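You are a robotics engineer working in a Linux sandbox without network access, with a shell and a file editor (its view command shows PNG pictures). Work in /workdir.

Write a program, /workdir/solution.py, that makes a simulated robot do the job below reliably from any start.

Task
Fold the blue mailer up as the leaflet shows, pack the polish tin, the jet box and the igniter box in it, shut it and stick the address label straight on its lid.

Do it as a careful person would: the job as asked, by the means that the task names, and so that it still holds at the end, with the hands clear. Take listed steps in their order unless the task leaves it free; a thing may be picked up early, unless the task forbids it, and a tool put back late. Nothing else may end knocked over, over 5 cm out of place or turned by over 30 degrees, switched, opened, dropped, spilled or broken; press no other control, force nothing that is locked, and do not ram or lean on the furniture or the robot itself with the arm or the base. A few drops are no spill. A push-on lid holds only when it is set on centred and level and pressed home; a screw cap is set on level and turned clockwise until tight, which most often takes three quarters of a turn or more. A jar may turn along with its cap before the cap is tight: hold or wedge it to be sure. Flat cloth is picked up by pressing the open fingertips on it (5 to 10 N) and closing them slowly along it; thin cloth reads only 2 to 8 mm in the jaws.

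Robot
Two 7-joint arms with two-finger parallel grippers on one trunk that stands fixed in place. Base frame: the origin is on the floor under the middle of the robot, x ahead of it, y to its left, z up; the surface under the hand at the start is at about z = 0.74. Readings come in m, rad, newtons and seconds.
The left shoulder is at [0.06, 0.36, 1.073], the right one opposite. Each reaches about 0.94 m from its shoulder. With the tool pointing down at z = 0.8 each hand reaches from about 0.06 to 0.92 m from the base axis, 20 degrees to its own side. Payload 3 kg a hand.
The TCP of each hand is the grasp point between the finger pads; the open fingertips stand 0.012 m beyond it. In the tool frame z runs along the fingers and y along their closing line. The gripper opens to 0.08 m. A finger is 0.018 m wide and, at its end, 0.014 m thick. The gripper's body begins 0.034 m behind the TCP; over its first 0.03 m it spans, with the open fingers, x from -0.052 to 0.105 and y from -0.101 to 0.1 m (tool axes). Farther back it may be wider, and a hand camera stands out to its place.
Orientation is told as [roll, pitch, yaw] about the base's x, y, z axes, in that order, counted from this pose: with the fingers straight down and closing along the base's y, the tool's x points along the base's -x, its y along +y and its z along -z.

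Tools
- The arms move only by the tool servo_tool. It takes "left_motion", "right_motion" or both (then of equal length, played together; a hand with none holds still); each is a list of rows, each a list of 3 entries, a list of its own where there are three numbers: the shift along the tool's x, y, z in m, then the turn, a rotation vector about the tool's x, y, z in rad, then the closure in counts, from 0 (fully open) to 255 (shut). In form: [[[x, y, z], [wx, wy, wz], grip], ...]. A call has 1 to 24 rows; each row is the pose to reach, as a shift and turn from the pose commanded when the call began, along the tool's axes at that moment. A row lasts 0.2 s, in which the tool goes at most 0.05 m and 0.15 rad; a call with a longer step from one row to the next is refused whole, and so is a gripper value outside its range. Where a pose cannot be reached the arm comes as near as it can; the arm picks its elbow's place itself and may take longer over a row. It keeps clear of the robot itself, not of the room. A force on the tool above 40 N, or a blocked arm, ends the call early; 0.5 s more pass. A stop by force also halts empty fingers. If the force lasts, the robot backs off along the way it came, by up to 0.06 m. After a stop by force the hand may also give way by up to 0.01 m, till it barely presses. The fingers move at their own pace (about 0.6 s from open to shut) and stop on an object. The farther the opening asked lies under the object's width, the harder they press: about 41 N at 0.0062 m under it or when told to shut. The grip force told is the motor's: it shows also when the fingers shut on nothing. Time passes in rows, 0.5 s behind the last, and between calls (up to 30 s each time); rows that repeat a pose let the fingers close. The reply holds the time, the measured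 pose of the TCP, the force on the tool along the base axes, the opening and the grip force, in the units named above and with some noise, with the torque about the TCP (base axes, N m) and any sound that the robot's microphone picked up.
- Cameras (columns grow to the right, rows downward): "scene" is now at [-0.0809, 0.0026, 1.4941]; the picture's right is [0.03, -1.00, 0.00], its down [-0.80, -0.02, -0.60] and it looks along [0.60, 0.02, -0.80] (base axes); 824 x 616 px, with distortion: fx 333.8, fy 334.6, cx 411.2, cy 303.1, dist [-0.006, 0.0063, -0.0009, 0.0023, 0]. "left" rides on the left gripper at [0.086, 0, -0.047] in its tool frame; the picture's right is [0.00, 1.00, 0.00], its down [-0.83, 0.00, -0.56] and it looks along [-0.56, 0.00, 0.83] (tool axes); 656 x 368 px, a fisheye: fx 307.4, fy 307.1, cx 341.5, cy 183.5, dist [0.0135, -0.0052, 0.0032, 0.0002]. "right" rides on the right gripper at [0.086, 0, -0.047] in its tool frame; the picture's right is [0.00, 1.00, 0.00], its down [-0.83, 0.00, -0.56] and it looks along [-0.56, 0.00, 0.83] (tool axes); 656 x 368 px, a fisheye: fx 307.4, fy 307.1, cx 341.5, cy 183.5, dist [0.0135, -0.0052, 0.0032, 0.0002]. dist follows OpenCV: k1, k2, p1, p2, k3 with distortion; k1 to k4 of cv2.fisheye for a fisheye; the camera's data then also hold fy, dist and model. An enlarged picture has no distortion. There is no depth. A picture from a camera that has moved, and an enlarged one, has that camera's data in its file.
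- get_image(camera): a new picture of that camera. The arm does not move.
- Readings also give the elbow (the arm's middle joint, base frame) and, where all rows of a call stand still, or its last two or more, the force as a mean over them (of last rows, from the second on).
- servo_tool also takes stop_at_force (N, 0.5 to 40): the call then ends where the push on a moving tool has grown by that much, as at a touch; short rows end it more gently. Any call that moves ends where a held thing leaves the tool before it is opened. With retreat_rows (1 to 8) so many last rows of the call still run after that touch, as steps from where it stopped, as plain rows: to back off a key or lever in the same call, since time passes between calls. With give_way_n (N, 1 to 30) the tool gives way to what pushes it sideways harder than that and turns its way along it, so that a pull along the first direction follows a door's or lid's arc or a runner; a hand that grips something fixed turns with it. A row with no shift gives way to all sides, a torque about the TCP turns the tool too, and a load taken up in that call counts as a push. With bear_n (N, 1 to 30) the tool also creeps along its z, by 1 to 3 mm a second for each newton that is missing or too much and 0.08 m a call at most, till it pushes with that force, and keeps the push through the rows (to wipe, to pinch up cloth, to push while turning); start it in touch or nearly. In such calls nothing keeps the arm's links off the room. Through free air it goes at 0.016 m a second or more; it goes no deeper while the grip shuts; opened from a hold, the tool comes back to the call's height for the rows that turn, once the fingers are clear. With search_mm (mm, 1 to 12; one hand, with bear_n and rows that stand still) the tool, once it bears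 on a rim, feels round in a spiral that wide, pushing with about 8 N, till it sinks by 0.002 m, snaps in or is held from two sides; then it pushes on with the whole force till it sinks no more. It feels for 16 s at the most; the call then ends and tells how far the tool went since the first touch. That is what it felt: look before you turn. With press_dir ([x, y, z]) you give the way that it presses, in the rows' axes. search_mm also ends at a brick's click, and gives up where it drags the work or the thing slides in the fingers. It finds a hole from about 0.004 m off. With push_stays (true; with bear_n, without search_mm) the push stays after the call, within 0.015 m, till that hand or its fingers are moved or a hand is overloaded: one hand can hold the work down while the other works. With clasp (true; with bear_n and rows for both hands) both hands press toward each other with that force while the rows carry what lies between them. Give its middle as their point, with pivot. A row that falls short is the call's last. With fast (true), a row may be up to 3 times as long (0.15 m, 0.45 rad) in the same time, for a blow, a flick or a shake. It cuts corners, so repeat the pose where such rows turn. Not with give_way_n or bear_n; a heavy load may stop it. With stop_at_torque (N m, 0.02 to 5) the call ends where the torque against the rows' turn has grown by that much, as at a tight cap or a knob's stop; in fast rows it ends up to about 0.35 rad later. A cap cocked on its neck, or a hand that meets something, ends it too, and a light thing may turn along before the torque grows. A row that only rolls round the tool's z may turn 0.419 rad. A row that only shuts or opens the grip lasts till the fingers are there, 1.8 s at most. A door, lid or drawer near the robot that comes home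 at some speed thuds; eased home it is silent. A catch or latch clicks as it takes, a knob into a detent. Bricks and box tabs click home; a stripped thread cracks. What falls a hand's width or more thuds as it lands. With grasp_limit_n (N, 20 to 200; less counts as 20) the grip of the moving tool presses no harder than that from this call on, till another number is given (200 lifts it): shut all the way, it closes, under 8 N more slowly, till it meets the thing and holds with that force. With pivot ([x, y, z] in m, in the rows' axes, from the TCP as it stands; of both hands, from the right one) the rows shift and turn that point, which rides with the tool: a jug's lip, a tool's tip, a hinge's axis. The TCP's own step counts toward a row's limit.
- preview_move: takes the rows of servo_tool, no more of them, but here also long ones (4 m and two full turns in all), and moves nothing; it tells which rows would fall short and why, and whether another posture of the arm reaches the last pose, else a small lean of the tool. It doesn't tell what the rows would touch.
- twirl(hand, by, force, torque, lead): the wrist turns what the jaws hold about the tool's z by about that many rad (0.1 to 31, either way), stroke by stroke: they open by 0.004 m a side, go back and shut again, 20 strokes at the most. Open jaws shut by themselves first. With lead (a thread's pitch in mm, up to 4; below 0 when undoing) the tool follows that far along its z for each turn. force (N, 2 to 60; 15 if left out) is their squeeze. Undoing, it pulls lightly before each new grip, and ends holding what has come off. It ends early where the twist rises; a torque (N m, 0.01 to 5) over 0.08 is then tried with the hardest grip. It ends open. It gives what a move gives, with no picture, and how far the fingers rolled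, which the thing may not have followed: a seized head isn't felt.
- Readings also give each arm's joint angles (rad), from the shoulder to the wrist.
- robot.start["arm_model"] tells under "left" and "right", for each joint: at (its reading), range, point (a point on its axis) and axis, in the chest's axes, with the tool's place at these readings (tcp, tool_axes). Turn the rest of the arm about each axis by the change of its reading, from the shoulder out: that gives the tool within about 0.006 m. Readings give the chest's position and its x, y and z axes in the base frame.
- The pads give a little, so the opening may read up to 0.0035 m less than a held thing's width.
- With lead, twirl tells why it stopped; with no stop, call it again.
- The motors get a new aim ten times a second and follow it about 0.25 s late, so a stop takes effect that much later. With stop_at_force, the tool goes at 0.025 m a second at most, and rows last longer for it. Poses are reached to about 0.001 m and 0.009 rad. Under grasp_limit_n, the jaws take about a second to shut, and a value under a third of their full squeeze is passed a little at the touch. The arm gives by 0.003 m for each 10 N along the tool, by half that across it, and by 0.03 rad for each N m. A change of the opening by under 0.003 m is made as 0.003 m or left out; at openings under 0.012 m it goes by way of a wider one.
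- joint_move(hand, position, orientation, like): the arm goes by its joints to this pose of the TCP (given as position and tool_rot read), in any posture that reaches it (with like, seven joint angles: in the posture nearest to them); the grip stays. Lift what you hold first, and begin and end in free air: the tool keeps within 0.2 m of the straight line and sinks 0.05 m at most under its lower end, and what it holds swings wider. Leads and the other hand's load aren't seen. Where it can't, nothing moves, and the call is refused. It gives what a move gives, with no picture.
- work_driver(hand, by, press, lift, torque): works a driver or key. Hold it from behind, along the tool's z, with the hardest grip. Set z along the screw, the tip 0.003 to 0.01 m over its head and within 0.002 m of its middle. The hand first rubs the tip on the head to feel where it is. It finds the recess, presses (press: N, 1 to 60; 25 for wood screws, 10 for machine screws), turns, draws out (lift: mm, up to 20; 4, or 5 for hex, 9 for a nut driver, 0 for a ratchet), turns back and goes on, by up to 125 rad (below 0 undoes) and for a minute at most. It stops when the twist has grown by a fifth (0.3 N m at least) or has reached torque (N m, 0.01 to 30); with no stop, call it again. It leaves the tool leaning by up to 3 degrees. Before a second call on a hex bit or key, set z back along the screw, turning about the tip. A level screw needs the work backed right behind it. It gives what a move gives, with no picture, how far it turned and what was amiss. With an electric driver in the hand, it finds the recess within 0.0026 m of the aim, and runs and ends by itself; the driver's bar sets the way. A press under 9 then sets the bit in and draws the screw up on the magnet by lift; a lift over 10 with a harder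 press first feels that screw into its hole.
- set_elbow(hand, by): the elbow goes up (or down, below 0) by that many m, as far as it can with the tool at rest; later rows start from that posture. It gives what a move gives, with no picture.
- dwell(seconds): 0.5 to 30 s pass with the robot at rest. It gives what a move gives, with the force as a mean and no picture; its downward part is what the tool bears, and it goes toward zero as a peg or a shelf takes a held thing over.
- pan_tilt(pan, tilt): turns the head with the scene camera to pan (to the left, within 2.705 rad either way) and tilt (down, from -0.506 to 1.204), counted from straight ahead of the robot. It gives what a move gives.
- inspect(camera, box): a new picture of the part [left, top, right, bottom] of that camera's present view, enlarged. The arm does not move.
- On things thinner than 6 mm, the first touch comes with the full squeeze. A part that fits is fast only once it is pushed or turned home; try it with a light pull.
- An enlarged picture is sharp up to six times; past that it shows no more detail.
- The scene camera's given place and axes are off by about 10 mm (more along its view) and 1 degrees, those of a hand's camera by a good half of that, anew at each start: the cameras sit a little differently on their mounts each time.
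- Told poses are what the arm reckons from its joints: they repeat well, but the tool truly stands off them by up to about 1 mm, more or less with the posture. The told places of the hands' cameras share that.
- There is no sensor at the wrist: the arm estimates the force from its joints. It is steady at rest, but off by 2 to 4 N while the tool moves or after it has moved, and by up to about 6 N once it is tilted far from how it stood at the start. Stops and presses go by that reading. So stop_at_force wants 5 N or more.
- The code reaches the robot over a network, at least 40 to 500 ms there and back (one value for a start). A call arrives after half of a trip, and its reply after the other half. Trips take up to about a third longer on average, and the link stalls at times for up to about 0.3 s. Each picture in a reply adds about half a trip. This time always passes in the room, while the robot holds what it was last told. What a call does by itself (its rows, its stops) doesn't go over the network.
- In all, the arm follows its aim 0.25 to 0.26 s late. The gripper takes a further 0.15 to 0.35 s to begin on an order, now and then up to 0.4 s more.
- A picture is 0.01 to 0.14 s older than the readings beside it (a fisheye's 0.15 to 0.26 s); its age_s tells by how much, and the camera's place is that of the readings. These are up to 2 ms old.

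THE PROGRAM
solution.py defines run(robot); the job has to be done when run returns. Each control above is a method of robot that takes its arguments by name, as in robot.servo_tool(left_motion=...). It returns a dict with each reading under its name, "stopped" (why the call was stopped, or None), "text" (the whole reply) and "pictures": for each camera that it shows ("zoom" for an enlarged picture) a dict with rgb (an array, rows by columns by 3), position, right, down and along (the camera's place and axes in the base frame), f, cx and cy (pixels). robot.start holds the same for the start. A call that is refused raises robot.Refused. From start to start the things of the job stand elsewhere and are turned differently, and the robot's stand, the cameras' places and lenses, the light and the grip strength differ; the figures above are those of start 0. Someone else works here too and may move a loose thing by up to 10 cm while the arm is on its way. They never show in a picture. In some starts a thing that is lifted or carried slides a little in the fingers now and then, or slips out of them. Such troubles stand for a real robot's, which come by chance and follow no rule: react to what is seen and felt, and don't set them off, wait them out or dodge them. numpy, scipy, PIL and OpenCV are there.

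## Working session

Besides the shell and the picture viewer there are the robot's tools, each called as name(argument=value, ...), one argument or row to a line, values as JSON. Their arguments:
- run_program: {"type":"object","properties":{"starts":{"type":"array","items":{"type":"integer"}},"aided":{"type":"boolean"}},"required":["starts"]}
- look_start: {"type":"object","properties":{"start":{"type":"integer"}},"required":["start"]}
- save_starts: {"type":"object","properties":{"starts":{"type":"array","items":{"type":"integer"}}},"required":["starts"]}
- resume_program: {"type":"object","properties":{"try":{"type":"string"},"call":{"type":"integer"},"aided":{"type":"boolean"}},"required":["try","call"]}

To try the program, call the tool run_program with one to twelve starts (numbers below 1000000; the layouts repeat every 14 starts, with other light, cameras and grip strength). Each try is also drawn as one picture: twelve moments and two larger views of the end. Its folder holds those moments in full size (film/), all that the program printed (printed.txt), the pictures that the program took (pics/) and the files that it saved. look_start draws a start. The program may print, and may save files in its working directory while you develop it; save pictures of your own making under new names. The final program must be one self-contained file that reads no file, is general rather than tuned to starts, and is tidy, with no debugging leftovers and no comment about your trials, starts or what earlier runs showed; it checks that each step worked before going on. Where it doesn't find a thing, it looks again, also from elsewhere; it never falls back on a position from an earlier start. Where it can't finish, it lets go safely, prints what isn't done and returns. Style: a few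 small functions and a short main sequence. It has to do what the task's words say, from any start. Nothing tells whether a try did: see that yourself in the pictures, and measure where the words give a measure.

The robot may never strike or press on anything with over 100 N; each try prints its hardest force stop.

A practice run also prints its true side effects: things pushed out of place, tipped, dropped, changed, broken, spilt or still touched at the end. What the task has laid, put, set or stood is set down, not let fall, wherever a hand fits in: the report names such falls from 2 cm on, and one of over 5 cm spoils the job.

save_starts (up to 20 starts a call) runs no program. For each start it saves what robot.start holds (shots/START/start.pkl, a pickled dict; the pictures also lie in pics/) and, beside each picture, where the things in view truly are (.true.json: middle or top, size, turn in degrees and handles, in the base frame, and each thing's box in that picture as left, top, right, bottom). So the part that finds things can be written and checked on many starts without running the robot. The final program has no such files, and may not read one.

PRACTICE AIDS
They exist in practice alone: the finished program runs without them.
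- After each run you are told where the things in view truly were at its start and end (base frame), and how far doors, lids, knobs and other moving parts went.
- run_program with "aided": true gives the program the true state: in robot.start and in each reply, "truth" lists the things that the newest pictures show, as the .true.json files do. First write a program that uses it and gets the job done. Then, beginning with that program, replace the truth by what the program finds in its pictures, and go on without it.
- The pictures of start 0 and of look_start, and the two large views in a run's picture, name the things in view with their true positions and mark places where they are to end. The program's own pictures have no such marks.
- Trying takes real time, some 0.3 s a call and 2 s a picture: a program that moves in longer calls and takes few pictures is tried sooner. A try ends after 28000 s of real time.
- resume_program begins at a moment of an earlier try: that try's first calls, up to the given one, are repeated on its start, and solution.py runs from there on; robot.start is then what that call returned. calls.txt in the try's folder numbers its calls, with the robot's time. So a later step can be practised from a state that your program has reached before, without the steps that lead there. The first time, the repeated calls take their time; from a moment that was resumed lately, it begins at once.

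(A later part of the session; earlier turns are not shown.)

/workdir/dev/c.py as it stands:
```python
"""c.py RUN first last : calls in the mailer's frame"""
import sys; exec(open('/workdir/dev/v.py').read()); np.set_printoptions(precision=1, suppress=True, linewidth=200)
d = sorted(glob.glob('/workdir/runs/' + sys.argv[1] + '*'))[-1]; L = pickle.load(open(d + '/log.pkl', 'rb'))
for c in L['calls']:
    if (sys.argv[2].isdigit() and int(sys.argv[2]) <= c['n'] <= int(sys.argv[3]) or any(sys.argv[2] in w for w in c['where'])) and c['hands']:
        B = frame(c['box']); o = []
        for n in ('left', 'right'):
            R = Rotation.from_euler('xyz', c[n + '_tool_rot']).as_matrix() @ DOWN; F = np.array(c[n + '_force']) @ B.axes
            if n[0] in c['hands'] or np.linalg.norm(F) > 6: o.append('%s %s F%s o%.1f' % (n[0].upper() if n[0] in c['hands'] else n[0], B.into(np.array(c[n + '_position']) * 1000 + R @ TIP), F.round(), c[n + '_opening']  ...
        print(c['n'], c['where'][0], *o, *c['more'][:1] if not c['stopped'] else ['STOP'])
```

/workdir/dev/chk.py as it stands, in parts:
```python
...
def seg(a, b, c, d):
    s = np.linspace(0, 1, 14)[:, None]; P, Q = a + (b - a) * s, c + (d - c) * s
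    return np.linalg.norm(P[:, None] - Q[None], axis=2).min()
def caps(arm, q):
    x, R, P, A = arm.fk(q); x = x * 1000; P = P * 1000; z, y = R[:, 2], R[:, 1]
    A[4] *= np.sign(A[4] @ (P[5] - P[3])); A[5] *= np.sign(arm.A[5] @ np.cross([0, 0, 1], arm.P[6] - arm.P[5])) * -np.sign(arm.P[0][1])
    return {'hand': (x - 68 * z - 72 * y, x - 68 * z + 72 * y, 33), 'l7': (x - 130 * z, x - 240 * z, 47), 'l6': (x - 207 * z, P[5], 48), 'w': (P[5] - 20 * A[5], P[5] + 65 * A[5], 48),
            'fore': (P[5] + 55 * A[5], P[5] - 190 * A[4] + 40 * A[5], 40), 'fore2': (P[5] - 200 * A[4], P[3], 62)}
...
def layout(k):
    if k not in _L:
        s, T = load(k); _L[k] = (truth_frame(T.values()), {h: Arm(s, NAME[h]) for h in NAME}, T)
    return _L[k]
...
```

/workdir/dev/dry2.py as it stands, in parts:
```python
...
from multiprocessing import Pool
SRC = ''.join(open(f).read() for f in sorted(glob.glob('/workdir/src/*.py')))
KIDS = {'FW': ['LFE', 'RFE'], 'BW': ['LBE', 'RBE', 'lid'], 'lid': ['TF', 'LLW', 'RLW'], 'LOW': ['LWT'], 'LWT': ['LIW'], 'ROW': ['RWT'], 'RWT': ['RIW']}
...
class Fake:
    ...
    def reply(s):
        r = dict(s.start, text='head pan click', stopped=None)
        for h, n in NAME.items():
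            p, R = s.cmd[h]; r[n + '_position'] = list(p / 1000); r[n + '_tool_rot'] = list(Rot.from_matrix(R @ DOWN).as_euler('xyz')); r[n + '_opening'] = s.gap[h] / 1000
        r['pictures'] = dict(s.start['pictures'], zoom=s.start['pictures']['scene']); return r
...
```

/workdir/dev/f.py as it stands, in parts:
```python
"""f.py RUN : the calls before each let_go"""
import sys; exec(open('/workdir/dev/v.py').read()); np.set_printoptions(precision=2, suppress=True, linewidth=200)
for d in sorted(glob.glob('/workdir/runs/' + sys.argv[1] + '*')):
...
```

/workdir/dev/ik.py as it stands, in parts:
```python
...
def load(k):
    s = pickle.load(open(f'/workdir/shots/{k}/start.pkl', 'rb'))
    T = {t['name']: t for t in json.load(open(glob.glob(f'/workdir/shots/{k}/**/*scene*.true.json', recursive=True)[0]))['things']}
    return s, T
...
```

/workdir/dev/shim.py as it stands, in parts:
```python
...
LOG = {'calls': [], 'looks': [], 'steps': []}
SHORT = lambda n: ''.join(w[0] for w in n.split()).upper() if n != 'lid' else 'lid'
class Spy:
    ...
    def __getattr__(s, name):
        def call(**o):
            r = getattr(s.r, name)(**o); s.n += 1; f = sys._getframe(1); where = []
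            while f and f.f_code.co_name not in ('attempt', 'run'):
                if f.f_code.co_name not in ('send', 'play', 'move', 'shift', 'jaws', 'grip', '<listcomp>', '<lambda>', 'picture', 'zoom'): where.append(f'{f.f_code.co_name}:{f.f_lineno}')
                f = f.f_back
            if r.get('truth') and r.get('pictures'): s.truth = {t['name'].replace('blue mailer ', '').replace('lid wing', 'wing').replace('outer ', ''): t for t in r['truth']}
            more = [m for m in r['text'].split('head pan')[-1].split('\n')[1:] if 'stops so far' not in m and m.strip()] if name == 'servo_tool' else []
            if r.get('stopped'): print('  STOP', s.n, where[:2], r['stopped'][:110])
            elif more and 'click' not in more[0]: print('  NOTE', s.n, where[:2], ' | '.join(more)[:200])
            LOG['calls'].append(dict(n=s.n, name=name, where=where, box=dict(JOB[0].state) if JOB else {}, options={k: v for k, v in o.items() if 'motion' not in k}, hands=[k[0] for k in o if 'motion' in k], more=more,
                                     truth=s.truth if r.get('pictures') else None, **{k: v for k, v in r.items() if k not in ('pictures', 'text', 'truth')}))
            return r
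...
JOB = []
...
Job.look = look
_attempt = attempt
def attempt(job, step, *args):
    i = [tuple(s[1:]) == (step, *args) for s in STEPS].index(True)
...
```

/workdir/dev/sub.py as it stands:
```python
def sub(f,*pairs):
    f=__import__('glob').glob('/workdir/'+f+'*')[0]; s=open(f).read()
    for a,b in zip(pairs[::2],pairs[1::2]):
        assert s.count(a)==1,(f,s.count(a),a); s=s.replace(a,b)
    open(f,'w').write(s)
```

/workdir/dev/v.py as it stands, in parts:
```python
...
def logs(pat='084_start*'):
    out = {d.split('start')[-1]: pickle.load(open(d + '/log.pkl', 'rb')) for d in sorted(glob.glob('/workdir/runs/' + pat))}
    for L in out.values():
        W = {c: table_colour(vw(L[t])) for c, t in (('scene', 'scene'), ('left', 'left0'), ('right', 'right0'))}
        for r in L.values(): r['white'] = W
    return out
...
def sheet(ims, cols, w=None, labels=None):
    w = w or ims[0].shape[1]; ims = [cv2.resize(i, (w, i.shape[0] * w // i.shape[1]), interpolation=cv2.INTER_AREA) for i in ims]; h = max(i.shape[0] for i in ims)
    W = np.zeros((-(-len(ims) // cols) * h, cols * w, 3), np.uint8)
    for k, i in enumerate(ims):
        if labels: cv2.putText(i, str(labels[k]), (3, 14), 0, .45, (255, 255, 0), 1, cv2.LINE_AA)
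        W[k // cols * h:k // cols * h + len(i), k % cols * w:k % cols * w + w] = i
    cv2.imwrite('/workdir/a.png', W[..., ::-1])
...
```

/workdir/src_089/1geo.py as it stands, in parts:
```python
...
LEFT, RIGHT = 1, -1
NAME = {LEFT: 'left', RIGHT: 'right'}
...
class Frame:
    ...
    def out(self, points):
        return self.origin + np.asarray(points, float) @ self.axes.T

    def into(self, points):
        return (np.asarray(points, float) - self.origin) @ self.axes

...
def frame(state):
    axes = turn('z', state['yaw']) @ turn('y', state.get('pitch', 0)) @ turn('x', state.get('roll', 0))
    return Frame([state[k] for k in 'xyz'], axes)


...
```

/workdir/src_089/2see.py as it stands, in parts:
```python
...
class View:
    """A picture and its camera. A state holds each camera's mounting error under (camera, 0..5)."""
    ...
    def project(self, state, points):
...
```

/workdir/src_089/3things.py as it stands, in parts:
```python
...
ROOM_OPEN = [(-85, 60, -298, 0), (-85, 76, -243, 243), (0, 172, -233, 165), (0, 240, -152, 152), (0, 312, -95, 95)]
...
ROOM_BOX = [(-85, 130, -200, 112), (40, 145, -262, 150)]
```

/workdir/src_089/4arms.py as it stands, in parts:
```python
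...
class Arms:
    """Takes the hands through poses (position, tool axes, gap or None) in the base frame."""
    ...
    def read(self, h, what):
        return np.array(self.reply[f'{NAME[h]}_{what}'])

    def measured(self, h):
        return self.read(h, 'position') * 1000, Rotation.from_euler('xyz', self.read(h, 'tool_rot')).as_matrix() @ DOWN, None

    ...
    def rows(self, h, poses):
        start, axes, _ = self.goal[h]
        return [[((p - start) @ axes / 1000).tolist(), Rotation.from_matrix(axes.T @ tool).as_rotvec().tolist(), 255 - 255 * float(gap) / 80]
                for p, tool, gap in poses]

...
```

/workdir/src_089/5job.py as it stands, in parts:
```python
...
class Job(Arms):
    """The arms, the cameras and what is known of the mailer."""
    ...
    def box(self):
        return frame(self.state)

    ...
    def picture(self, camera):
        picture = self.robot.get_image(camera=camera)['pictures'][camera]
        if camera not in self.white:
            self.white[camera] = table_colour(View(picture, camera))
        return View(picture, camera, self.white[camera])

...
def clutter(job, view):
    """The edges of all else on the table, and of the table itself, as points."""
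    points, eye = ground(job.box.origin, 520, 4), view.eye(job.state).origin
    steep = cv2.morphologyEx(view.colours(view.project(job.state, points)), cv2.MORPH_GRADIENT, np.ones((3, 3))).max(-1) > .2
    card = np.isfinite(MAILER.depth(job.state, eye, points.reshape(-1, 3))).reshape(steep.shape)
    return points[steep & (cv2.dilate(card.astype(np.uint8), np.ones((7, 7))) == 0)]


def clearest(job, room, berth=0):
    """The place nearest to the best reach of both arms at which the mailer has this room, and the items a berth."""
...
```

```bash
cd /workdir && cat > dev/r.py <<'EOF'
"""helpers for logged runs"""
import pickle, glob, json, sys, os
for f in sorted(glob.glob('/workdir/src/*.py')): exec(compile(open(f).read(), f, 'exec'))
exec(open('/workdir/dev/v.py').read().split('\n', 2)[2]); np.set_printoptions(precision=2, suppress=True, linewidth=200)
class Run:
    def __init__(s, pat):
        s.d = sorted(glob.glob('/workdir/runs/' + pat + '*'))[-1]; s.L = pickle.load(open(s.d + '/log.pkl', 'rb')); s.C = {c['n']: c for c in s.L['calls']}
        s.files = sorted(glob.glob(s.d + '/pics/*.png'), key=lambda f: int(os.path.basename(f).split('_')[0]))
        s.pc = [c['n'] for c in s.L['calls'] if c['name'] in ('get_image', 'inspect')]; s.files = s.files[-len(s.pc):]
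        s.white = s.L['steps'][-1]['white']
    def view(s, n):
        f = s.files[s.pc.index(n)]; p = json.load(open(f[:-3] + 'json')); p['rgb'] = cv2.imread(f)[..., ::-1]; cam = f.split('_')[-1][:-4].replace('zoom', 'scene')
        return View(p, cam, np.array(s.white[cam]))
    def calls(s, name, kind=None): return [n for n, c in s.C.items() if any(name in w for w in c['where']) and (kind is None or c['name'] == kind)]
    def job(s, n):
        j = Job.__new__(Job); j.state = dict(s.C[n]['box']); j.white = s.white; j.zoom = lambda *a: s.view(n); return j
EOF
cat > t.py <<'EOF'
exec(open('dev/r.py').read())
ims=[]
for pat,k,room,berth in (('090_start20',0,ROOM_OPEN,0),('090_start18',0,ROOM_OPEN,0),('090_start18',2,ROOM_BOX,90),('090_start22',0,ROOM_OPEN,0)):
    R=Run(pat); n=R.calls('clearest')[k]; j=R.job(n); v=R.view(n); P=clutter(j,v); pl=clearest(j,room,berth); print(pl)
    im=(255*(v.picture['rgb']/255)**.75).astype(np.uint8).copy()
    for p in v.project(j.state,P): cv2.circle(im,tuple(p.astype(int)),1,(255,0,0),-1)
    F=frame({**pl,'z':740})
    for a,b,c,d in room: cv2.polylines(im,[v.project(j.state,F.out([(a,c,0),(b,c,0),(b,d,0),(a,d,0)])).astype(np.int32)],True,(0,255,0))
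    ims.append(im)
sheet(ims,2,700)
EOF
python3 t.py
```

```text
{'x': np.float64(558.9528648672901), 'y': np.float64(6.125030132452581), 'yaw': np.float64(1.48786752575794)}
{'x': np.float64(547.1937637176734), 'y': np.float64(82.52450830508485), 'yaw': np.float64(-12.815492016862866)}
{'x': np.float64(637.736345547482), 'y': np.float64(93.7856055909944), 'yaw': np.float64(25.90259599261643)}
{'x': np.float64(456.1823445191416), 'y': np.float64(-103.0226064239225), 'yaw': np.float64(-1.363900344064)}
```

View /workdir/a.png

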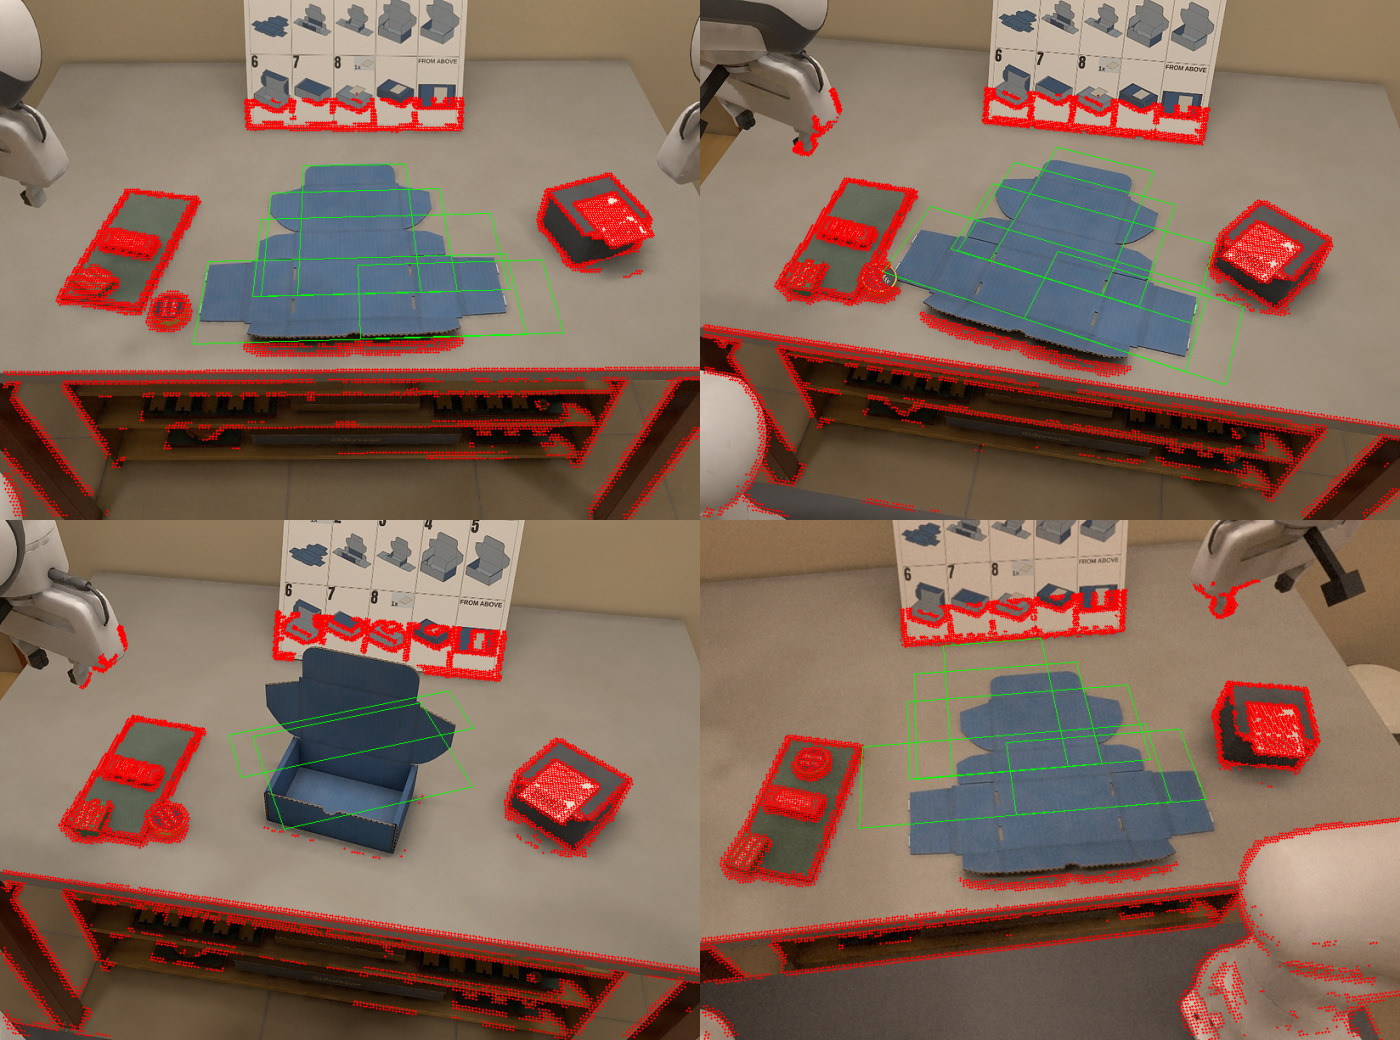

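```bash
cd /workdir && cat > t.py <<'EOF'
exec(open('dev/r.py').read())
for pat in ('090_start15','090_start18'):
    R=Run(pat); print(pat)
    for n in R.calls('park'):
        c=R.C[n]
        if n<270: print(n, c['where'][-1][:14], np.array(c['left_joint angles'])[:5], np.array(c['right_joint angles'])[:5])
EOF
python3 t.py
```

```text
090_start15
1 survey:486 [ 0.1  -0.48 -0.17  2.58 -0.09] [ 0.1  -0.47 -0.17  2.57 -0.08]
10 survey:490 [-0.05 -0.47 -0.03  2.58 -0.01] [ 0.1  -0.47 -0.17  2.57 -0.08]
17 survey:490 [-0.05 -0.47 -0.03  2.57 -0.01] [-0.12 -0.47  0.04  2.58  0.02]
34 raise_front:59 [-0.07 -0.47 -0.01  2.58  0.  ] [-0.08 -0.47  0.    2.58  0.  ]
60 crease_back:63 [-0.14 -0.47  0.06  2.58  0.04] [ 0.02 -0.47 -0.1   2.57 -0.05]
74 overfold_back: [-0.13 -0.47  0.04  2.58  0.03] [-0.06 -0.46 -0.02  2.57 -0.01]
88 fold_back_ear: [-0.12 -0.47  0.04  2.57  0.03] [ 0.84 -0.7  -0.83  2.54 -0.54]
102 fold_back_ear: [ 0.86 -0.72 -0.86  2.54 -0.56] [ 0.8  -0.69 -0.8   2.55 -0.52]
116 overfold_front [ 0.89 -0.74 -0.88  2.54 -0.58] [ 0.79 -0.67 -0.79  2.55 -0.5 ]
130 fold_front_ear [ 1.06 -0.89 -0.99  2.52 -0.73] [ 0.79 -0.67 -0.79  2.55 -0.51]
144 fold_front_ear [ 1.05 -0.87 -0.98  2.52 -0.72] [ 0.93 -0.77 -0.9   2.53 -0.62]
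170 fold_side:795 [ 1.25 -1.15 -1.06  2.49 -0.92] [ 2.2  -0.82 -1.77  2.18 -0.62]
174 fold_side:799 [ 1.25 -1.15 -1.06  2.49 -0.92] [ 0.92 -0.76 -0.89  2.54 -0.61]
187 fold_side:791 [ 1.24 -1.14 -1.06  2.49 -0.91] [ 0.92 -0.76 -0.89  2.54 -0.61]
206 fold_side:795 [ 2.6  -1.24 -1.7   1.84 -1.11] [ 1.07 -0.89 -0.99  2.51 -0.74]
210 fold_side:799 [ 1.22 -1.1  -1.05  2.49 -0.89] [ 1.06 -0.9  -0.98  2.52 -0.74]
223 move_box:808 [ 1.18 -1.05 -1.04  2.5  -0.85] [ 1.06 -0.9  -0.98  2.52 -0.74]
244 pack:882 [ 1.4  -1.38 -1.07  2.46 -1.06] [ 1.06 -0.89 -0.98  2.52 -0.74]
264 let_go:1058 [ 1.41 -1.41 -1.07  2.46 -1.07] [ 1.06 -0.89 -0.98  2.52 -0.73]
265 look:1115 [ 1.41 -1.41 -1.07  2.46 -1.07] [ 1.06 -0.89 -0.98  2.52 -0.73]
090_start18
1 survey:486 [ 0.01 -0.47 -0.08  2.57 -0.04] [ 0.35 -0.5  -0.4   2.57 -0.22]
10 survey:490 [-0.2  -0.48  0.11  2.58  0.07] [ 0.35 -0.51 -0.4   2.57 -0.22]
17 survey:490 [-0.2  -0.47  0.11  2.58  0.06] [ 0.13 -0.48 -0.19  2.58 -0.1 ]
34 raise_front:59 [-0.19 -0.47  0.11  2.58  0.06] [ 0.11 -0.47 -0.17  2.57 -0.09]
60 crease_back:63 [-0.14 -0.47  0.06  2.57  0.03] [ 0.05 -0.47 -0.12  2.58 -0.06]
74 overfold_back: [-0.13 -0.47  0.06  2.58  0.03] [ 0.02 -0.47 -0.09  2.57 -0.04]
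88 fold_back_ear: [-0.13 -0.47  0.05  2.57  0.02] [ 0.96 -0.79 -0.92  2.53 -0.64]
102 fold_back_ear: [ 0.62 -0.59 -0.65  2.56 -0.39] [ 1.05 -0.88 -0.98  2.52 -0.72]
116 overfold_front [ 0.66 -0.6  -0.68  2.55 -0.41] [ 1.04 -0.87 -0.97  2.52 -0.72]
130 fold_front_ear [ 0.79 -0.67 -0.8   2.54 -0.5 ] [ 1.04 -0.88 -0.98  2.52 -0.72]
144 fold_front_ear [ 0.81 -0.69 -0.81  2.55 -0.53] [ 1.13 -0.98 -1.03  2.51 -0.81]
170 fold_side:795 [ 1.06 -0.9  -0.98  2.52 -0.74] [ 2.53 -1.06 -1.8   1.93 -1.01]
174 fold_side:799 [ 1.06 -0.9  -0.98  2.52 -0.74] [ 1.15 -1.   -1.03  2.51 -0.82]
187 fold_side:791 [ 1.03 -0.86 -0.96  2.52 -0.71] [ 1.15 -1.   -1.03  2.5  -0.82]
206 fold_side:795 [ 2.28 -1.08 -1.74  1.92 -0.78] [ 1.27 -1.19 -1.07  2.49 -0.95]
210 fold_side:799 [ 0.99 -0.83 -0.94  2.52 -0.67] [ 1.27 -1.19 -1.07  2.48 -0.94]
223 move_box:808 [ 0.97 -0.81 -0.93  2.53 -0.66] [ 1.27 -1.18 -1.07  2.48 -0.94]
244 pack:882 [ 1.25 -1.16 -1.06  2.49 -0.93] [ 1.26 -1.18 -1.07  2.48 -0.94]
264 pack:882 [ 1.36 -1.34 -1.08  2.47 -1.03] [ 1.26 -1.18 -1.07  2.48 -0.94]
```

```bash
cd /workdir && sed -n '581p;625p' runs/090_start22/solution.py; python3 dev/c.py 090_start22 18 27; python3 dev/c.py 090_start22 37 46;  python3 dev/c.py 090_start22 62 68; for s in 18 15 20; do python3 dev/c.py 090_start$s 23 29; done
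```

```text
    job.move(h, at((-131, v, -3)), step=2)
    job.move(h, *[at(a) for a in (*range(4, 85, 5), *range(76, 34, -8))])
18 hold_base:545 R [  54.6 -100.6  119.5] F[-2. -1. -0.] o80.0
20 hold:539 R [ 54.6 -72.3  14.8] F[-2.  1.  1.] o80.0
21 hold:540 R [ 54.8 -72.1   7. ] F[-1. -0.  5.] o80.0
22 press:397 R [ 54.8 -72.1   6.7] F[-4.  1. 20.] o80.0
23 raise_front:577 L [-145.1   30.1    9.7] F[-2. -2.  0.] o0.0 r [ 54.8 -72.1   6.7] F[-4.  1. 20.] o80.0
24 raise_front:578 L [-144.9   30.3    3.9] F[-1. -1.  2.] o0.0 r [ 54.8 -72.1   6.7] F[-4.  1. 20.] o80.0
25 raise_front:581 L [-145.3   29.5    1. ] F[-1. -0.  2.] o7.0 STOP
26 let_go:1056 L [-145.1   29.4    1.1] F[-2.  0.  2.] o16.7
27 let_off:400 L [-144.8   29.7  257.6] F[ 0.  0. -1.] o16.9
57 pinch_front:598 L [-106.8   72.2   67.4] F[-0. -1.  1.] o40.1 r [ 55.4 -71.7   6.8] F[-4.  1. 18.] o80.0
58 pinch_front:599 L [-64.1  71.9  43.6] F[-6. -2.  2.] o40.7 r [ 55.8 -71.8   6.8] F[-3.  1. 20.] o80.0
59 pinch_front:601 L [-61.6  72.3  43.2] F[ 0. -3.  0.] o2.9 r [ 55.8 -71.8   6.8] F[-4.  2. 21.] o80.0
79 pinch_front:598 L [-106.    72.2   66.7] F[-1. -1.  1.] o39.7 r [ 54.6 -72.5   6.7] F[-7. -2. 20.] o80.0
80 pinch_front:599 L [-61.8  71.9  42. ] F[-4. -2. -1.] o40.5 r [ 55.6 -72.2   7.3] F[-5. -1. 21.] o80.0
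81 pinch_front:601 L [-64.2  73.4  40.8] F[-10.   4.   1.] o4.2 r [ 58.1 -72.7   6.7] F[-1. -1. 21.] o79.4
101 pinch_front:598 L [-106.1   70.6   66.2] F[-0. -2.  2.] o39.7 r [ 55.2 -71.8   6.6] F[-5. -0. 20.] o80.0
102 pinch_front:599 L [-61.3  71.   42. ] F[-2. -3.  0.] o40.1 r [ 55.3 -71.8   6.6] F[-5. -0. 20.] o80.0
103 pinch_front:601 L [-62.4  70.9  42.6] F[-4. -2.  2.] o2.9 r [ 55.4 -71.8   6.6] F[-4. -0. 20.] o80.0
37 press:397 R [ 54.5 -71.2   6.7] F[-2.  3. 19.] o79.8
38 raise_front:577 L [-146.4   30.4   11.5] F[-1. -1.  0.] o0.0 r [ 54.5 -71.2   6.7] F[-2.  3. 19.] o79.8
39 raise_front:578 L [-145.2   30.     4.6] F[-0. -2.  1.] o0.0 r [ 54.5 -71.2   6.7] F[-2.  1. 19.] o79.8
40 raise_front:581 L [-145.3   30.5    0.9] F[-1.  3. 13.] o0.0 r [ 54.5 -71.2   6.7] F[-1.  1. 18.] o79.8
41 raise_front:583 L [-145.4   30.8    1.9] F[-1. -2.  1.] o0.0 r [ 54.5 -71.2   6.7] F[-2.  1. 19.] o79.8
42 raise_front:584 L [-136.4   31.4    1.1] F[-9.  3.  1.] o0.0 r [ 55.2 -71.5   6.8] F[-0.  1. 21.] o79.8
43 raise_front:586 L [-136.3   31.3    0.9] F[-10.   5.  10.] o0.0 r [ 55.2 -71.5   6.8] F[ 0.  0. 20.] o79.8
44 raise_front:588 L [-94.   30.3  59. ] F[-7.  2.  3.] o0.0 r [ 55.7 -71.6   6.8] F[ 1.  0. 21.] o79.8
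45 raise_front:589 L [-139.4   30.    60.9] F[ 1. -0.  1.] o0.0 r [ 55.7 -71.6   6.8] F[ 2.  1. 20.] o79.8
46 raise_front:590 L [-139.7   30.3  130.3] F[-1.  0.  1.] o0.0 r [ 55.7 -71.6   6.8] F[ 1.  0. 21.] o79.8
61 crease_back:620 R [  60.7 -150.2  140.3] F[-2. -1. -1.] o80.0
62 slide:609 L [-61.2  72.6  43.3] F[ 1. -2.  3.] o2.9
63 slide:610 L [-61.4  72.6  43.3] F[ 1. -1.  2.] o2.9
64 crease_back:622 R [ 111.  -150.   139.7] F[-2. -1.  1.] o0.0
65 hold:539 R [ 78.7 -57.7  17.4] F[-0.  0. -1.] o0.0
66 hold:540 R [ 78.5 -57.6   8.7] F[-1. -1.  2.] o0.0
67 press:397 R [ 78.6 -57.5   7. ] F[-6. -1. 18.] o0.0
68 crease_back:625 L [ 38.8  72.5 159.9] F[-2.  1. -0.] o2.9 r [ 80.1 -57.3   7.3] F[-3. -1. 17.] o0.0
83 crease_back:620 R [  59.2 -150.1  139.2] F[-2.  1.  0.] o79.6
84 slide:609 L [-61.   72.2  42.3] F[-2.  1.  2.] o2.9
85 slide:610 L [-61.1  72.2  41.8] F[-1.  1.  2.] o2.9
86 crease_back:622 R [ 109.3 -149.8  139.9] F[-2. -0.  0.] o0.0
87 hold:539 R [ 77.4 -58.1  17.6] F[-1. -0.  1.] o0.0
88 hold:540 R [ 77.9 -58.2   9. ] F[-1. -1.  4.] o0.0
89 press:397 R [ 78.  -58.2   7. ] F[-7. -2. 18.] o0.0
90 crease_back:625 L [ 53.3  72.  160.6] F[-1. -3. -6.] o2.9 r [ 78.9 -57.6   7.4] F[-5. -2. 19.] o0.0
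105 crease_back:620 R [  60.5 -150.2  140.9] F[-2. -0. -1.] o80.0
106 slide:609 L [-61.1  71.4  42.4] F[ 3. -3.  4.] o2.9
107 slide:610 L [-61.2  71.5  42.4] F[ 2. -3.  5.] o2.9
108 crease_back:622 l [-61.3  71.7  42.4] F[ 1. -3.  5.] o2.9 R [ 110.6 -150.6  141. ] F[-1. -0. -0.] o0.0
109 hold:539 l [-61.3  71.6  42.3] F[ 1. -2.  6.] o2.9 R [ 78.1 -58.4  17.9] F[-1. -0.  1.] o0.0
110 hold:540 l [-61.4  71.6  42.3] F[ 1. -2.  6.] o2.9 R [ 78.1 -58.2  10.4] F[-1. -1.  3.] o0.0
111 press:397 R [ 78.1 -58.    7.3] F[-6. -3. 18.] o0.0
112 crease_back:625 L [ 53.7  72.3 161.5] F[-2. -1. -1.] o2.9 r [ 79.9 -57.9   7.1] F[-2. -2. 16.] o0.0
23 raise_front:577 l [55.6 72.   5.7] F[-8. -0. 20.] o79.7 R [-145.1  -29.8   10.5] F[ 1.  1. -0.] o0.0
24 raise_front:578 l [55.6 72.   5.7] F[-7. -0. 19.] o79.7 R [-144.1  -29.4    3.9] F[1. 1. 0.] o0.0
25 raise_front:581 l [55.6 72.   5.7] F[-8. -0. 19.] o79.7 R [-145.1  -30.     0.4] F[ 1. -1.  7.] o0.0
26 raise_front:583 l [55.6 72.   5.7] F[-8. -0. 20.] o79.7 R [-145.7  -30.9    2.2] F[1. 2. 1.] o0.0
27 raise_front:584 l [57.4 72.3  5.8] F[-3.  0. 20.] o80.0 R [-134.5  -31.6    1.6] F[-8. -2.  3.] o0.0
28 raise_front:586 l [57.4 72.3  5.8] F[-3.  0. 20.] o80.0 R [-134.4  -31.1    0.6] F[-10.  -3.   9.] o0.0
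29 raise_front:588 l [58.1 72.5  5.6] F[-2.  1. 21.] o80.0 R [-92.4 -31.9  59.8] F[-6. -5.  8.] o0.0
50 hold:539 L [77.6 58.1 17.8] F[-1. -2.  3.] o0.0
51 hold:540 L [77.8 58.2  9. ] F[-1. -1.  2.] o0.0
52 press:397 L [77.8 58.5  6.2] F[-7.  1. 18.] o0.0
155 clamp_flap:723 l [  5.8 197.1   2.3] F[-4.  1. 22.] o80.0 R [ 61.4 -48.2 207.6] F[0. 1. 9.] o2.5
181 clamp_flap:723 L [ 60.9  48.7 208.3] F[ 0.  2. 10.] o2.5
193 clamp_flap:723 L [ 60.6  48.  207. ] F[-1.  1.  7.] o2.5
217 clamp_flap:723 L [ 60.8  48.5 207.2] F[-1. -1.  7.] o2.5
299 clamp_flap:723 R [ 60.7 -48.3 206.8] F[1. 1. 5.] o2.5
316 clamp_flap:723 L [ 61.7  48.2 206.7] F[-2.  1.  7.] o2.5
328 clamp_flap:723 L [ 59.3  47.8 207.4] F[-2.  1.  6.] o2.5
340 clamp_flap:723 L [ 60.7  47.9 207. ] F[-1.  1.  5.] o2.5
23 raise_front:577 L [-146.2   29.9   10.3] F[-1.  1.  1.] o0.0 r [ 55.2 -71.6   5.8] F[-6. -1. 21.] o79.8
24 raise_front:578 L [-145.3   30.1    4.2] F[-0.  0.  1.] o0.0 r [ 55.2 -71.6   5.8] F[-6. -1. 20.] o79.8
25 raise_front:581 L [-145.1   29.9   -0.4] F[-1.  2.  6.] o0.0 r [ 55.2 -71.6   5.8] F[-5. -1. 20.] o79.8
26 raise_front:583 L [-145.1   30.1    0.8] F[-1.  1.  1.] o0.0 r [ 55.3 -71.6   5.8] F[-6. -1. 20.] o79.8
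27 raise_front:584 L [-135.    30.3    0.6] F[-9.  4.  3.] o0.0 r [ 56.6 -71.8   5.8] F[-3. -1. 20.] o80.0
28 raise_front:586 L [-134.8   29.8   -0.5] F[-13.   6.  10.] o0.0 r [ 56.7 -71.8   5.8] F[-2. -1. 20.] o80.0
29 raise_front:588 L [-92.7  30.7  58.3] F[-8.  6.  9.] o0.0 r [ 58.  -72.1   6.1] F[ 1. -1. 19.] o80.0
50 hold:539 R [ 77.6 -58.   18.5] F[1. 1. 0.] o0.0
51 hold:540 R [ 77.5 -58.    9.8] F[ 0.  0. -1.] o0.0
52 press:397 R [ 77.7 -58.2   6.2] F[-7. -3. 18.] o0.0
155 clamp_flap:723 l [  6.3 195.1   2.4] F[-3.  6. 23.] o79.8 R [ 63.  -48.5 207. ] F[2. 0. 9.] o2.5
181 clamp_flap:723 L [ 60.2  47.7 207. ] F[-1.  3.  7.] o2.5
193 clamp_flap:723 L [ 60.1  47.8 207.3] F[-1.  3.  7.] o2.5
217 clamp_flap:723 L [ 60.2  48.1 207.8] F[-1.  2. 10.] o2.5
23 raise_front:577 l [55.9 71.7  7. ] F[-5.  1. 19.] o80.0 R [-145.4  -29.8   10. ] F[ 0.  1. -0.] o0.0
24 raise_front:578 l [55.9 71.7  7. ] F[-6.  1. 21.] o80.0 R [-145.5  -29.9    4.1] F[ 0.  0. -1.] o0.0
25 raise_front:581 l [55.9 71.7  7. ] F[-5.  1. 19.] o80.0 R [-145.1  -29.8    0.5] F[-3. -2. 11.] o0.0
26 raise_front:583 l [55.9 71.7  7. ] F[-5.  1. 20.] o80.0 R [-144.7  -29.9    1.9] F[1. 1. 0.] o0.0
27 raise_front:584 l [57.9 72.   6.8] F[-0. -1. 20.] o80.0 R [-134.2  -31.1    1.2] F[-8.  1.  2.] o0.0
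28 raise_front:586 l [58.  72.   6.8] F[ 1. -1. 19.] o80.0 R [-133.9  -31.     1. ] F[-15.  -4.  13.] o0.0
29 raise_front:588 l [58.8 72.2  7. ] F[ 2. -1. 20.] o80.0 R [-90.5 -31.1  60.3] F[-5. -3.  8.] o0.0
50 hold:539 L [78.1 57.4 18.2] F[ 0.  0. -0.] o0.0
51 hold:540 L [78.5 57.5  9.1] F[1. 1. 3.] o0.0
52 press:397 L [78.5 57.4  7.6] F[-6.  4. 18.] o0.0
```

```bash
cd /workdir && python3 - <<'EOF'
exec(open('dev/sub.py').read())
sub('dev/shim', """hands=[k[0] for k in o if 'motion' in k], more=more,""", """hands=[k[0] for k in o if 'motion' in k], more=more, rows={k: v for k, v in o.items() if 'motion' in k}, goal=JOB and dict(JOB[0].goal), tail=r['text'][-400:],""",
"""_attempt = attempt
""", """_send = Arms.send
def send(job, paths, options):
    try: return _send(job, paths, options)
    except Trouble as e:
        if 'short' in str(e):
            for h, path in paths.items():
                print('  SHORT', job.robot.n, LOG['calls'][-1]['where'][:2], NAME[h], 'at', job.box.into(job.measured(h)[0]).round(), 'for', job.box.into(path[-1][0]).round(), job.read(h, 'joint angles').round(2), job.reply['text'].split('head pan')[-1].split('\\n', 1)[-1][:300])
                job.goal[h] = job.measured(h); near = int(np.argmin([np.linalg.norm(p[0] - job.goal[h][0]) for p in path]))
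                print('   ', job.robot.preview_move(**{f'{NAME[h]}_motion': job.rows(h, path[near:])})['text'][:330])
        raise
Arms.send = send
_attempt = attempt
""")
EOF
cat dev/sub.py; ./build resume=090_start22:2 upto=2
```

```text
def sub(f,*pairs):
    f=__import__('glob').glob('/workdir/'+f+'*')[0]; s=open(f).read()
    for a,b in zip(pairs[::2],pairs[1::2]):
        assert s.count(a)==1,(f,s.count(a),a); s=s.replace(a,b)
    open(f,'w').write(s)
resume 090_start22 call 50
```

resume_program(
  try="090_start22",
  call=50,
  aided=true,
)

```text
start 22: the program ran to its end; ended at 119 s after 20 calls; force stops 1, the hardest at 40 N; side effects: kit box front is still touched; kit box back is still touched; picture: runs/091_start22/film.png
truly, at the start (base frame, m): blue mailer middle [0.366, -0.165, 0.741], turned -91.0 degrees; polish tin middle [0.499, 0.216, 0.757], turned -106.0 degrees; blue mailer inside top [0.37, -0.165, 0.743], turned -91.0 degrees; jet box middle [0.342, 0.302, 0.757], turned -25.0 degrees; igniter box middle [0.422, 0.239, 0.757], turned -110.0 degrees; address label middle [0.431, -0.508, 0.815], turned -104.0 degrees; blue mailer right back ear middle [0.456, -0.289, 0.741], turned to 0.0 degrees (shut 90.0, open 0.0); blue mailer right lid wing middle [0.55, -0.278, 0.741], turned to 0.0 degrees (shut 90.0, open 0.0); blue mailer right outer wall middle [0.364, -0.295, 0.741], turned to 0.0 degrees (shut 90.0, open 0.0); blue mailer right wall top middle [0.364, -0.33, 0.741], turned to 0.0 degrees (shut 90.0, open 0.0); blue mailer right inner wall middle [0.363, -0.364, 0.741], turned to 0.0 degrees (shut 90.0, open 0.0); spares board middle [0.429, 0.236, 0.744], turned -106.0 degrees; blue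 mailer back wall middle [0.459, -0.166, 0.741], turned to -0.0 degrees (shut 90.0, open 0.0); blue mailer lid middle [0.55, -0.168, 0.741], turned to -0.0 degrees (shut 90.0, open 0.0); label feeder middle [0.465, -0.517, 0.777], turned -104.0 degrees; blue mailer right front ear middle [0.272, -0.286, 0.741], turned to -0.0 degrees (shut 90.0, open 0.0)
truly, at the end (base frame, m): blue mailer middle [0.501, -0.103, 0.8], turned -92.0 degrees; polish tin middle [0.499, 0.216, 0.757], turned -106.0 degrees; blue mailer inside top [0.503, -0.103, 0.797], turned -92.0 degrees; jet box middle [0.342, 0.302, 0.757], turned -25.0 degrees; igniter box middle [0.422, 0.239, 0.757], turned -110.0 degrees; address label middle [0.431, -0.508, 0.815], turned -104.0 degrees; blue mailer left front ear middle [0.493, 0.02, 0.888], turned to 0.0 degrees (shut 90.0, open 0.0); blue mailer back wall middle [0.552, -0.104, 0.742], turned to 71.5 degrees (shut 90.0, open 0.0); blue mailer right back ear middle [0.546, -0.226, 0.742], turned to 0.5 degrees (shut 90.0, open 0.0); blue mailer front wall middle [0.49, -0.102, 0.889], turned to 34.1 degrees (shut 90.0, open 0.0); blue mailer right outer wall middle [0.497, -0.232, 0.8], turned to 1.9 degrees (shut 90.0, open 0.0); blue mailer right lid wing middle [0.64, -0.217, 0.742], turned to 0.5 degrees (shut 90.0, open 0.0); blue mailer lid middle [0.643, -0.107, 0.742], turned to 0.4 degrees (shut 90.0, open 0.0); blue mailer right wall top middle [0.497, -0.267, 0.8], turned to 0.0 degrees (shut 90.0, open 0.0); blue mailer left outer wall middle [0.505, 0.027, 0.8], turned to 0.1 degrees (shut 90.0, open 0.0); blue mailer left wall top middle [0.506, 0.062, 0.801], turned to -0.0 degrees (shut 90.0, open 0.0)
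truly, parts that move: blue mailer right back ear turns from 90 (shut) to 0 (open) degrees: 0 at the start, 0 to 0.5 on the way, 0.5 at the end; blue mailer right lid wing turns from 90 (shut) to 0 (open) degrees: 0 at the start, 0 to 0.5 on the way, 0.5 at the end; blue mailer right outer wall turns from 90 (shut) to 0 (open) degrees: 0 at the start, 0 to 1.9 on the way, 1.9 at the end; blue mailer right wall top turns from 90 (shut) to 0 (open) degrees: 0 at the start, 0 to 0 on the way, 0 at the end; blue mailer right inner wall turns from 90 (shut) to 0 (open) degrees: 0 at the start, 0 to 0 on the way, 0 at the end; blue mailer back wall turns from 90 (shut) to 0 (open) degrees: -0 at the start, -0 to 71.5 on the way, 71.5 at the end; blue mailer lid turns from 90 (shut) to 0 (open) degrees: -0 at the start, -0 to 0.4 on the way, 0.4 at the end; blue mailer right front ear turns from 90 (shut) to 0 (open) degrees: -0 at the start, -0 to -0 on the way, 0 at the end
== 2 raise the back wall, call 50, t 85
  SHORT 68 ['crease_back:625'] left at [ 40.  77. 168.] for [-32.  76. 125.] [-0.46  0.77  1.15  2.08 -0.38  0.77 -0.7 ] stops so far: 1, the hardest at 40 N
    left hand would fall short: row 2, 3, 4 (row 2: the arm would meet the other arm; short by 0.012 m and 0.017 rad; another posture of the arm reaches the last pose)
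Trouble: the left hand fell short
  at (456 -103 -1.3) err -44.9 -0.3 z-0.5 y0.7 BW=0/72
Not done: raise the back wall, fold the back wall over, fold the right back ear in, fold the left back ear in, fold the front wall over, fold the left front ear in, fold the right front ear in, fold the left side wall, fold the right side wall, set the mailer clear of the other things, pack the polish tin, pack the jet box, pack the igniter box, fold the left wing in, shut the lid, stick the label on
```

```bash
cd /workdir && cat > t.py <<'EOF'
exec(open('/workdir/dev/chk.py').read()); np.set_printoptions(precision=2, suppress=True, linewidth=200)
M,arms,_=layout(8)
def show(run,n):
    L=pickle.load(open(glob.glob(f'runs/{run}*')[0]+'/log.pkl','rb')); c=[c for c in L['calls'] if c['n']==n][0]
    C={h:caps(arms[h],np.array(c[NAME[h]+'_joint angles'])) for h in NAME}
    print(run,n,np.array(c['right_joint angles']),np.array(c['right_elbow']),sorted((round(seg(*a[:2],*b[:2])-a[2]-b[2]),n1+'/'+n2) for n1,a in C[LEFT].items() for n2,b in C[RIGHT].items())[:4])
    return c
c=show('091',68); show('090_start22',90); show('090_start22',112); print(c['tail']); print(c['t'], len(c['rows']['left_motion']))
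EOF
python3 t.py; tail -4 runs/091*/calls.txt; ./mont 091 'film/*.png' 2 800 10 2
```

```text
091 68 [ 0.58  0.65 -0.26  2.01  0.55  0.93 -3.18] [ 0.29 -0.24  1.28] [(42, 'hand/w'), (52, 'l7/w'), (59, 'hand/fore'), (68, 'l7/fore')]
090_start22 90 [ 0.53  0.72 -0.28  1.88  0.56  0.99 -3.15] [ 0.3  -0.24  1.26] [(44, 'hand/w'), (54, 'l7/w'), (57, 'w/fore'), (61, 'hand/fore')]
090_start22 112 [ 0.63  0.65 -0.34  2.04  0.68  0.92 -3.14] [ 0.28 -0.23  1.28] [(43, 'hand/w'), (53, 'w/fore'), (54, 'l7/w'), (61, 'hand/fore')]
ght_opening: 0.0
right_grip_force: 17.8
right_joint angles: [0.579, 0.654, -0.262, 2.007, 0.552, 0.93, -3.183]
right_elbow: [0.286, -0.238, 1.2751]
left joints allow a turn about the tool's z of: [0.349, -0.349]
chest position: [-0.0004, 0.0002, 1.0729]
chest axes: [[1.0, 0.0, 0.0004], [0.0, 1.0, -0.0002], [-0.0004, 0.0002, 1.0]]
head pan, tilt: [-0.112, 0.979]
stops so far: 1, the hardest at 40 N
119.1 23
67 115.3 s servo_tool
68 119.1 s servo_tool
69 119.1 s preview_move
70 119.2 s inspect
runs/091_start22 2 (1600, 500)
```

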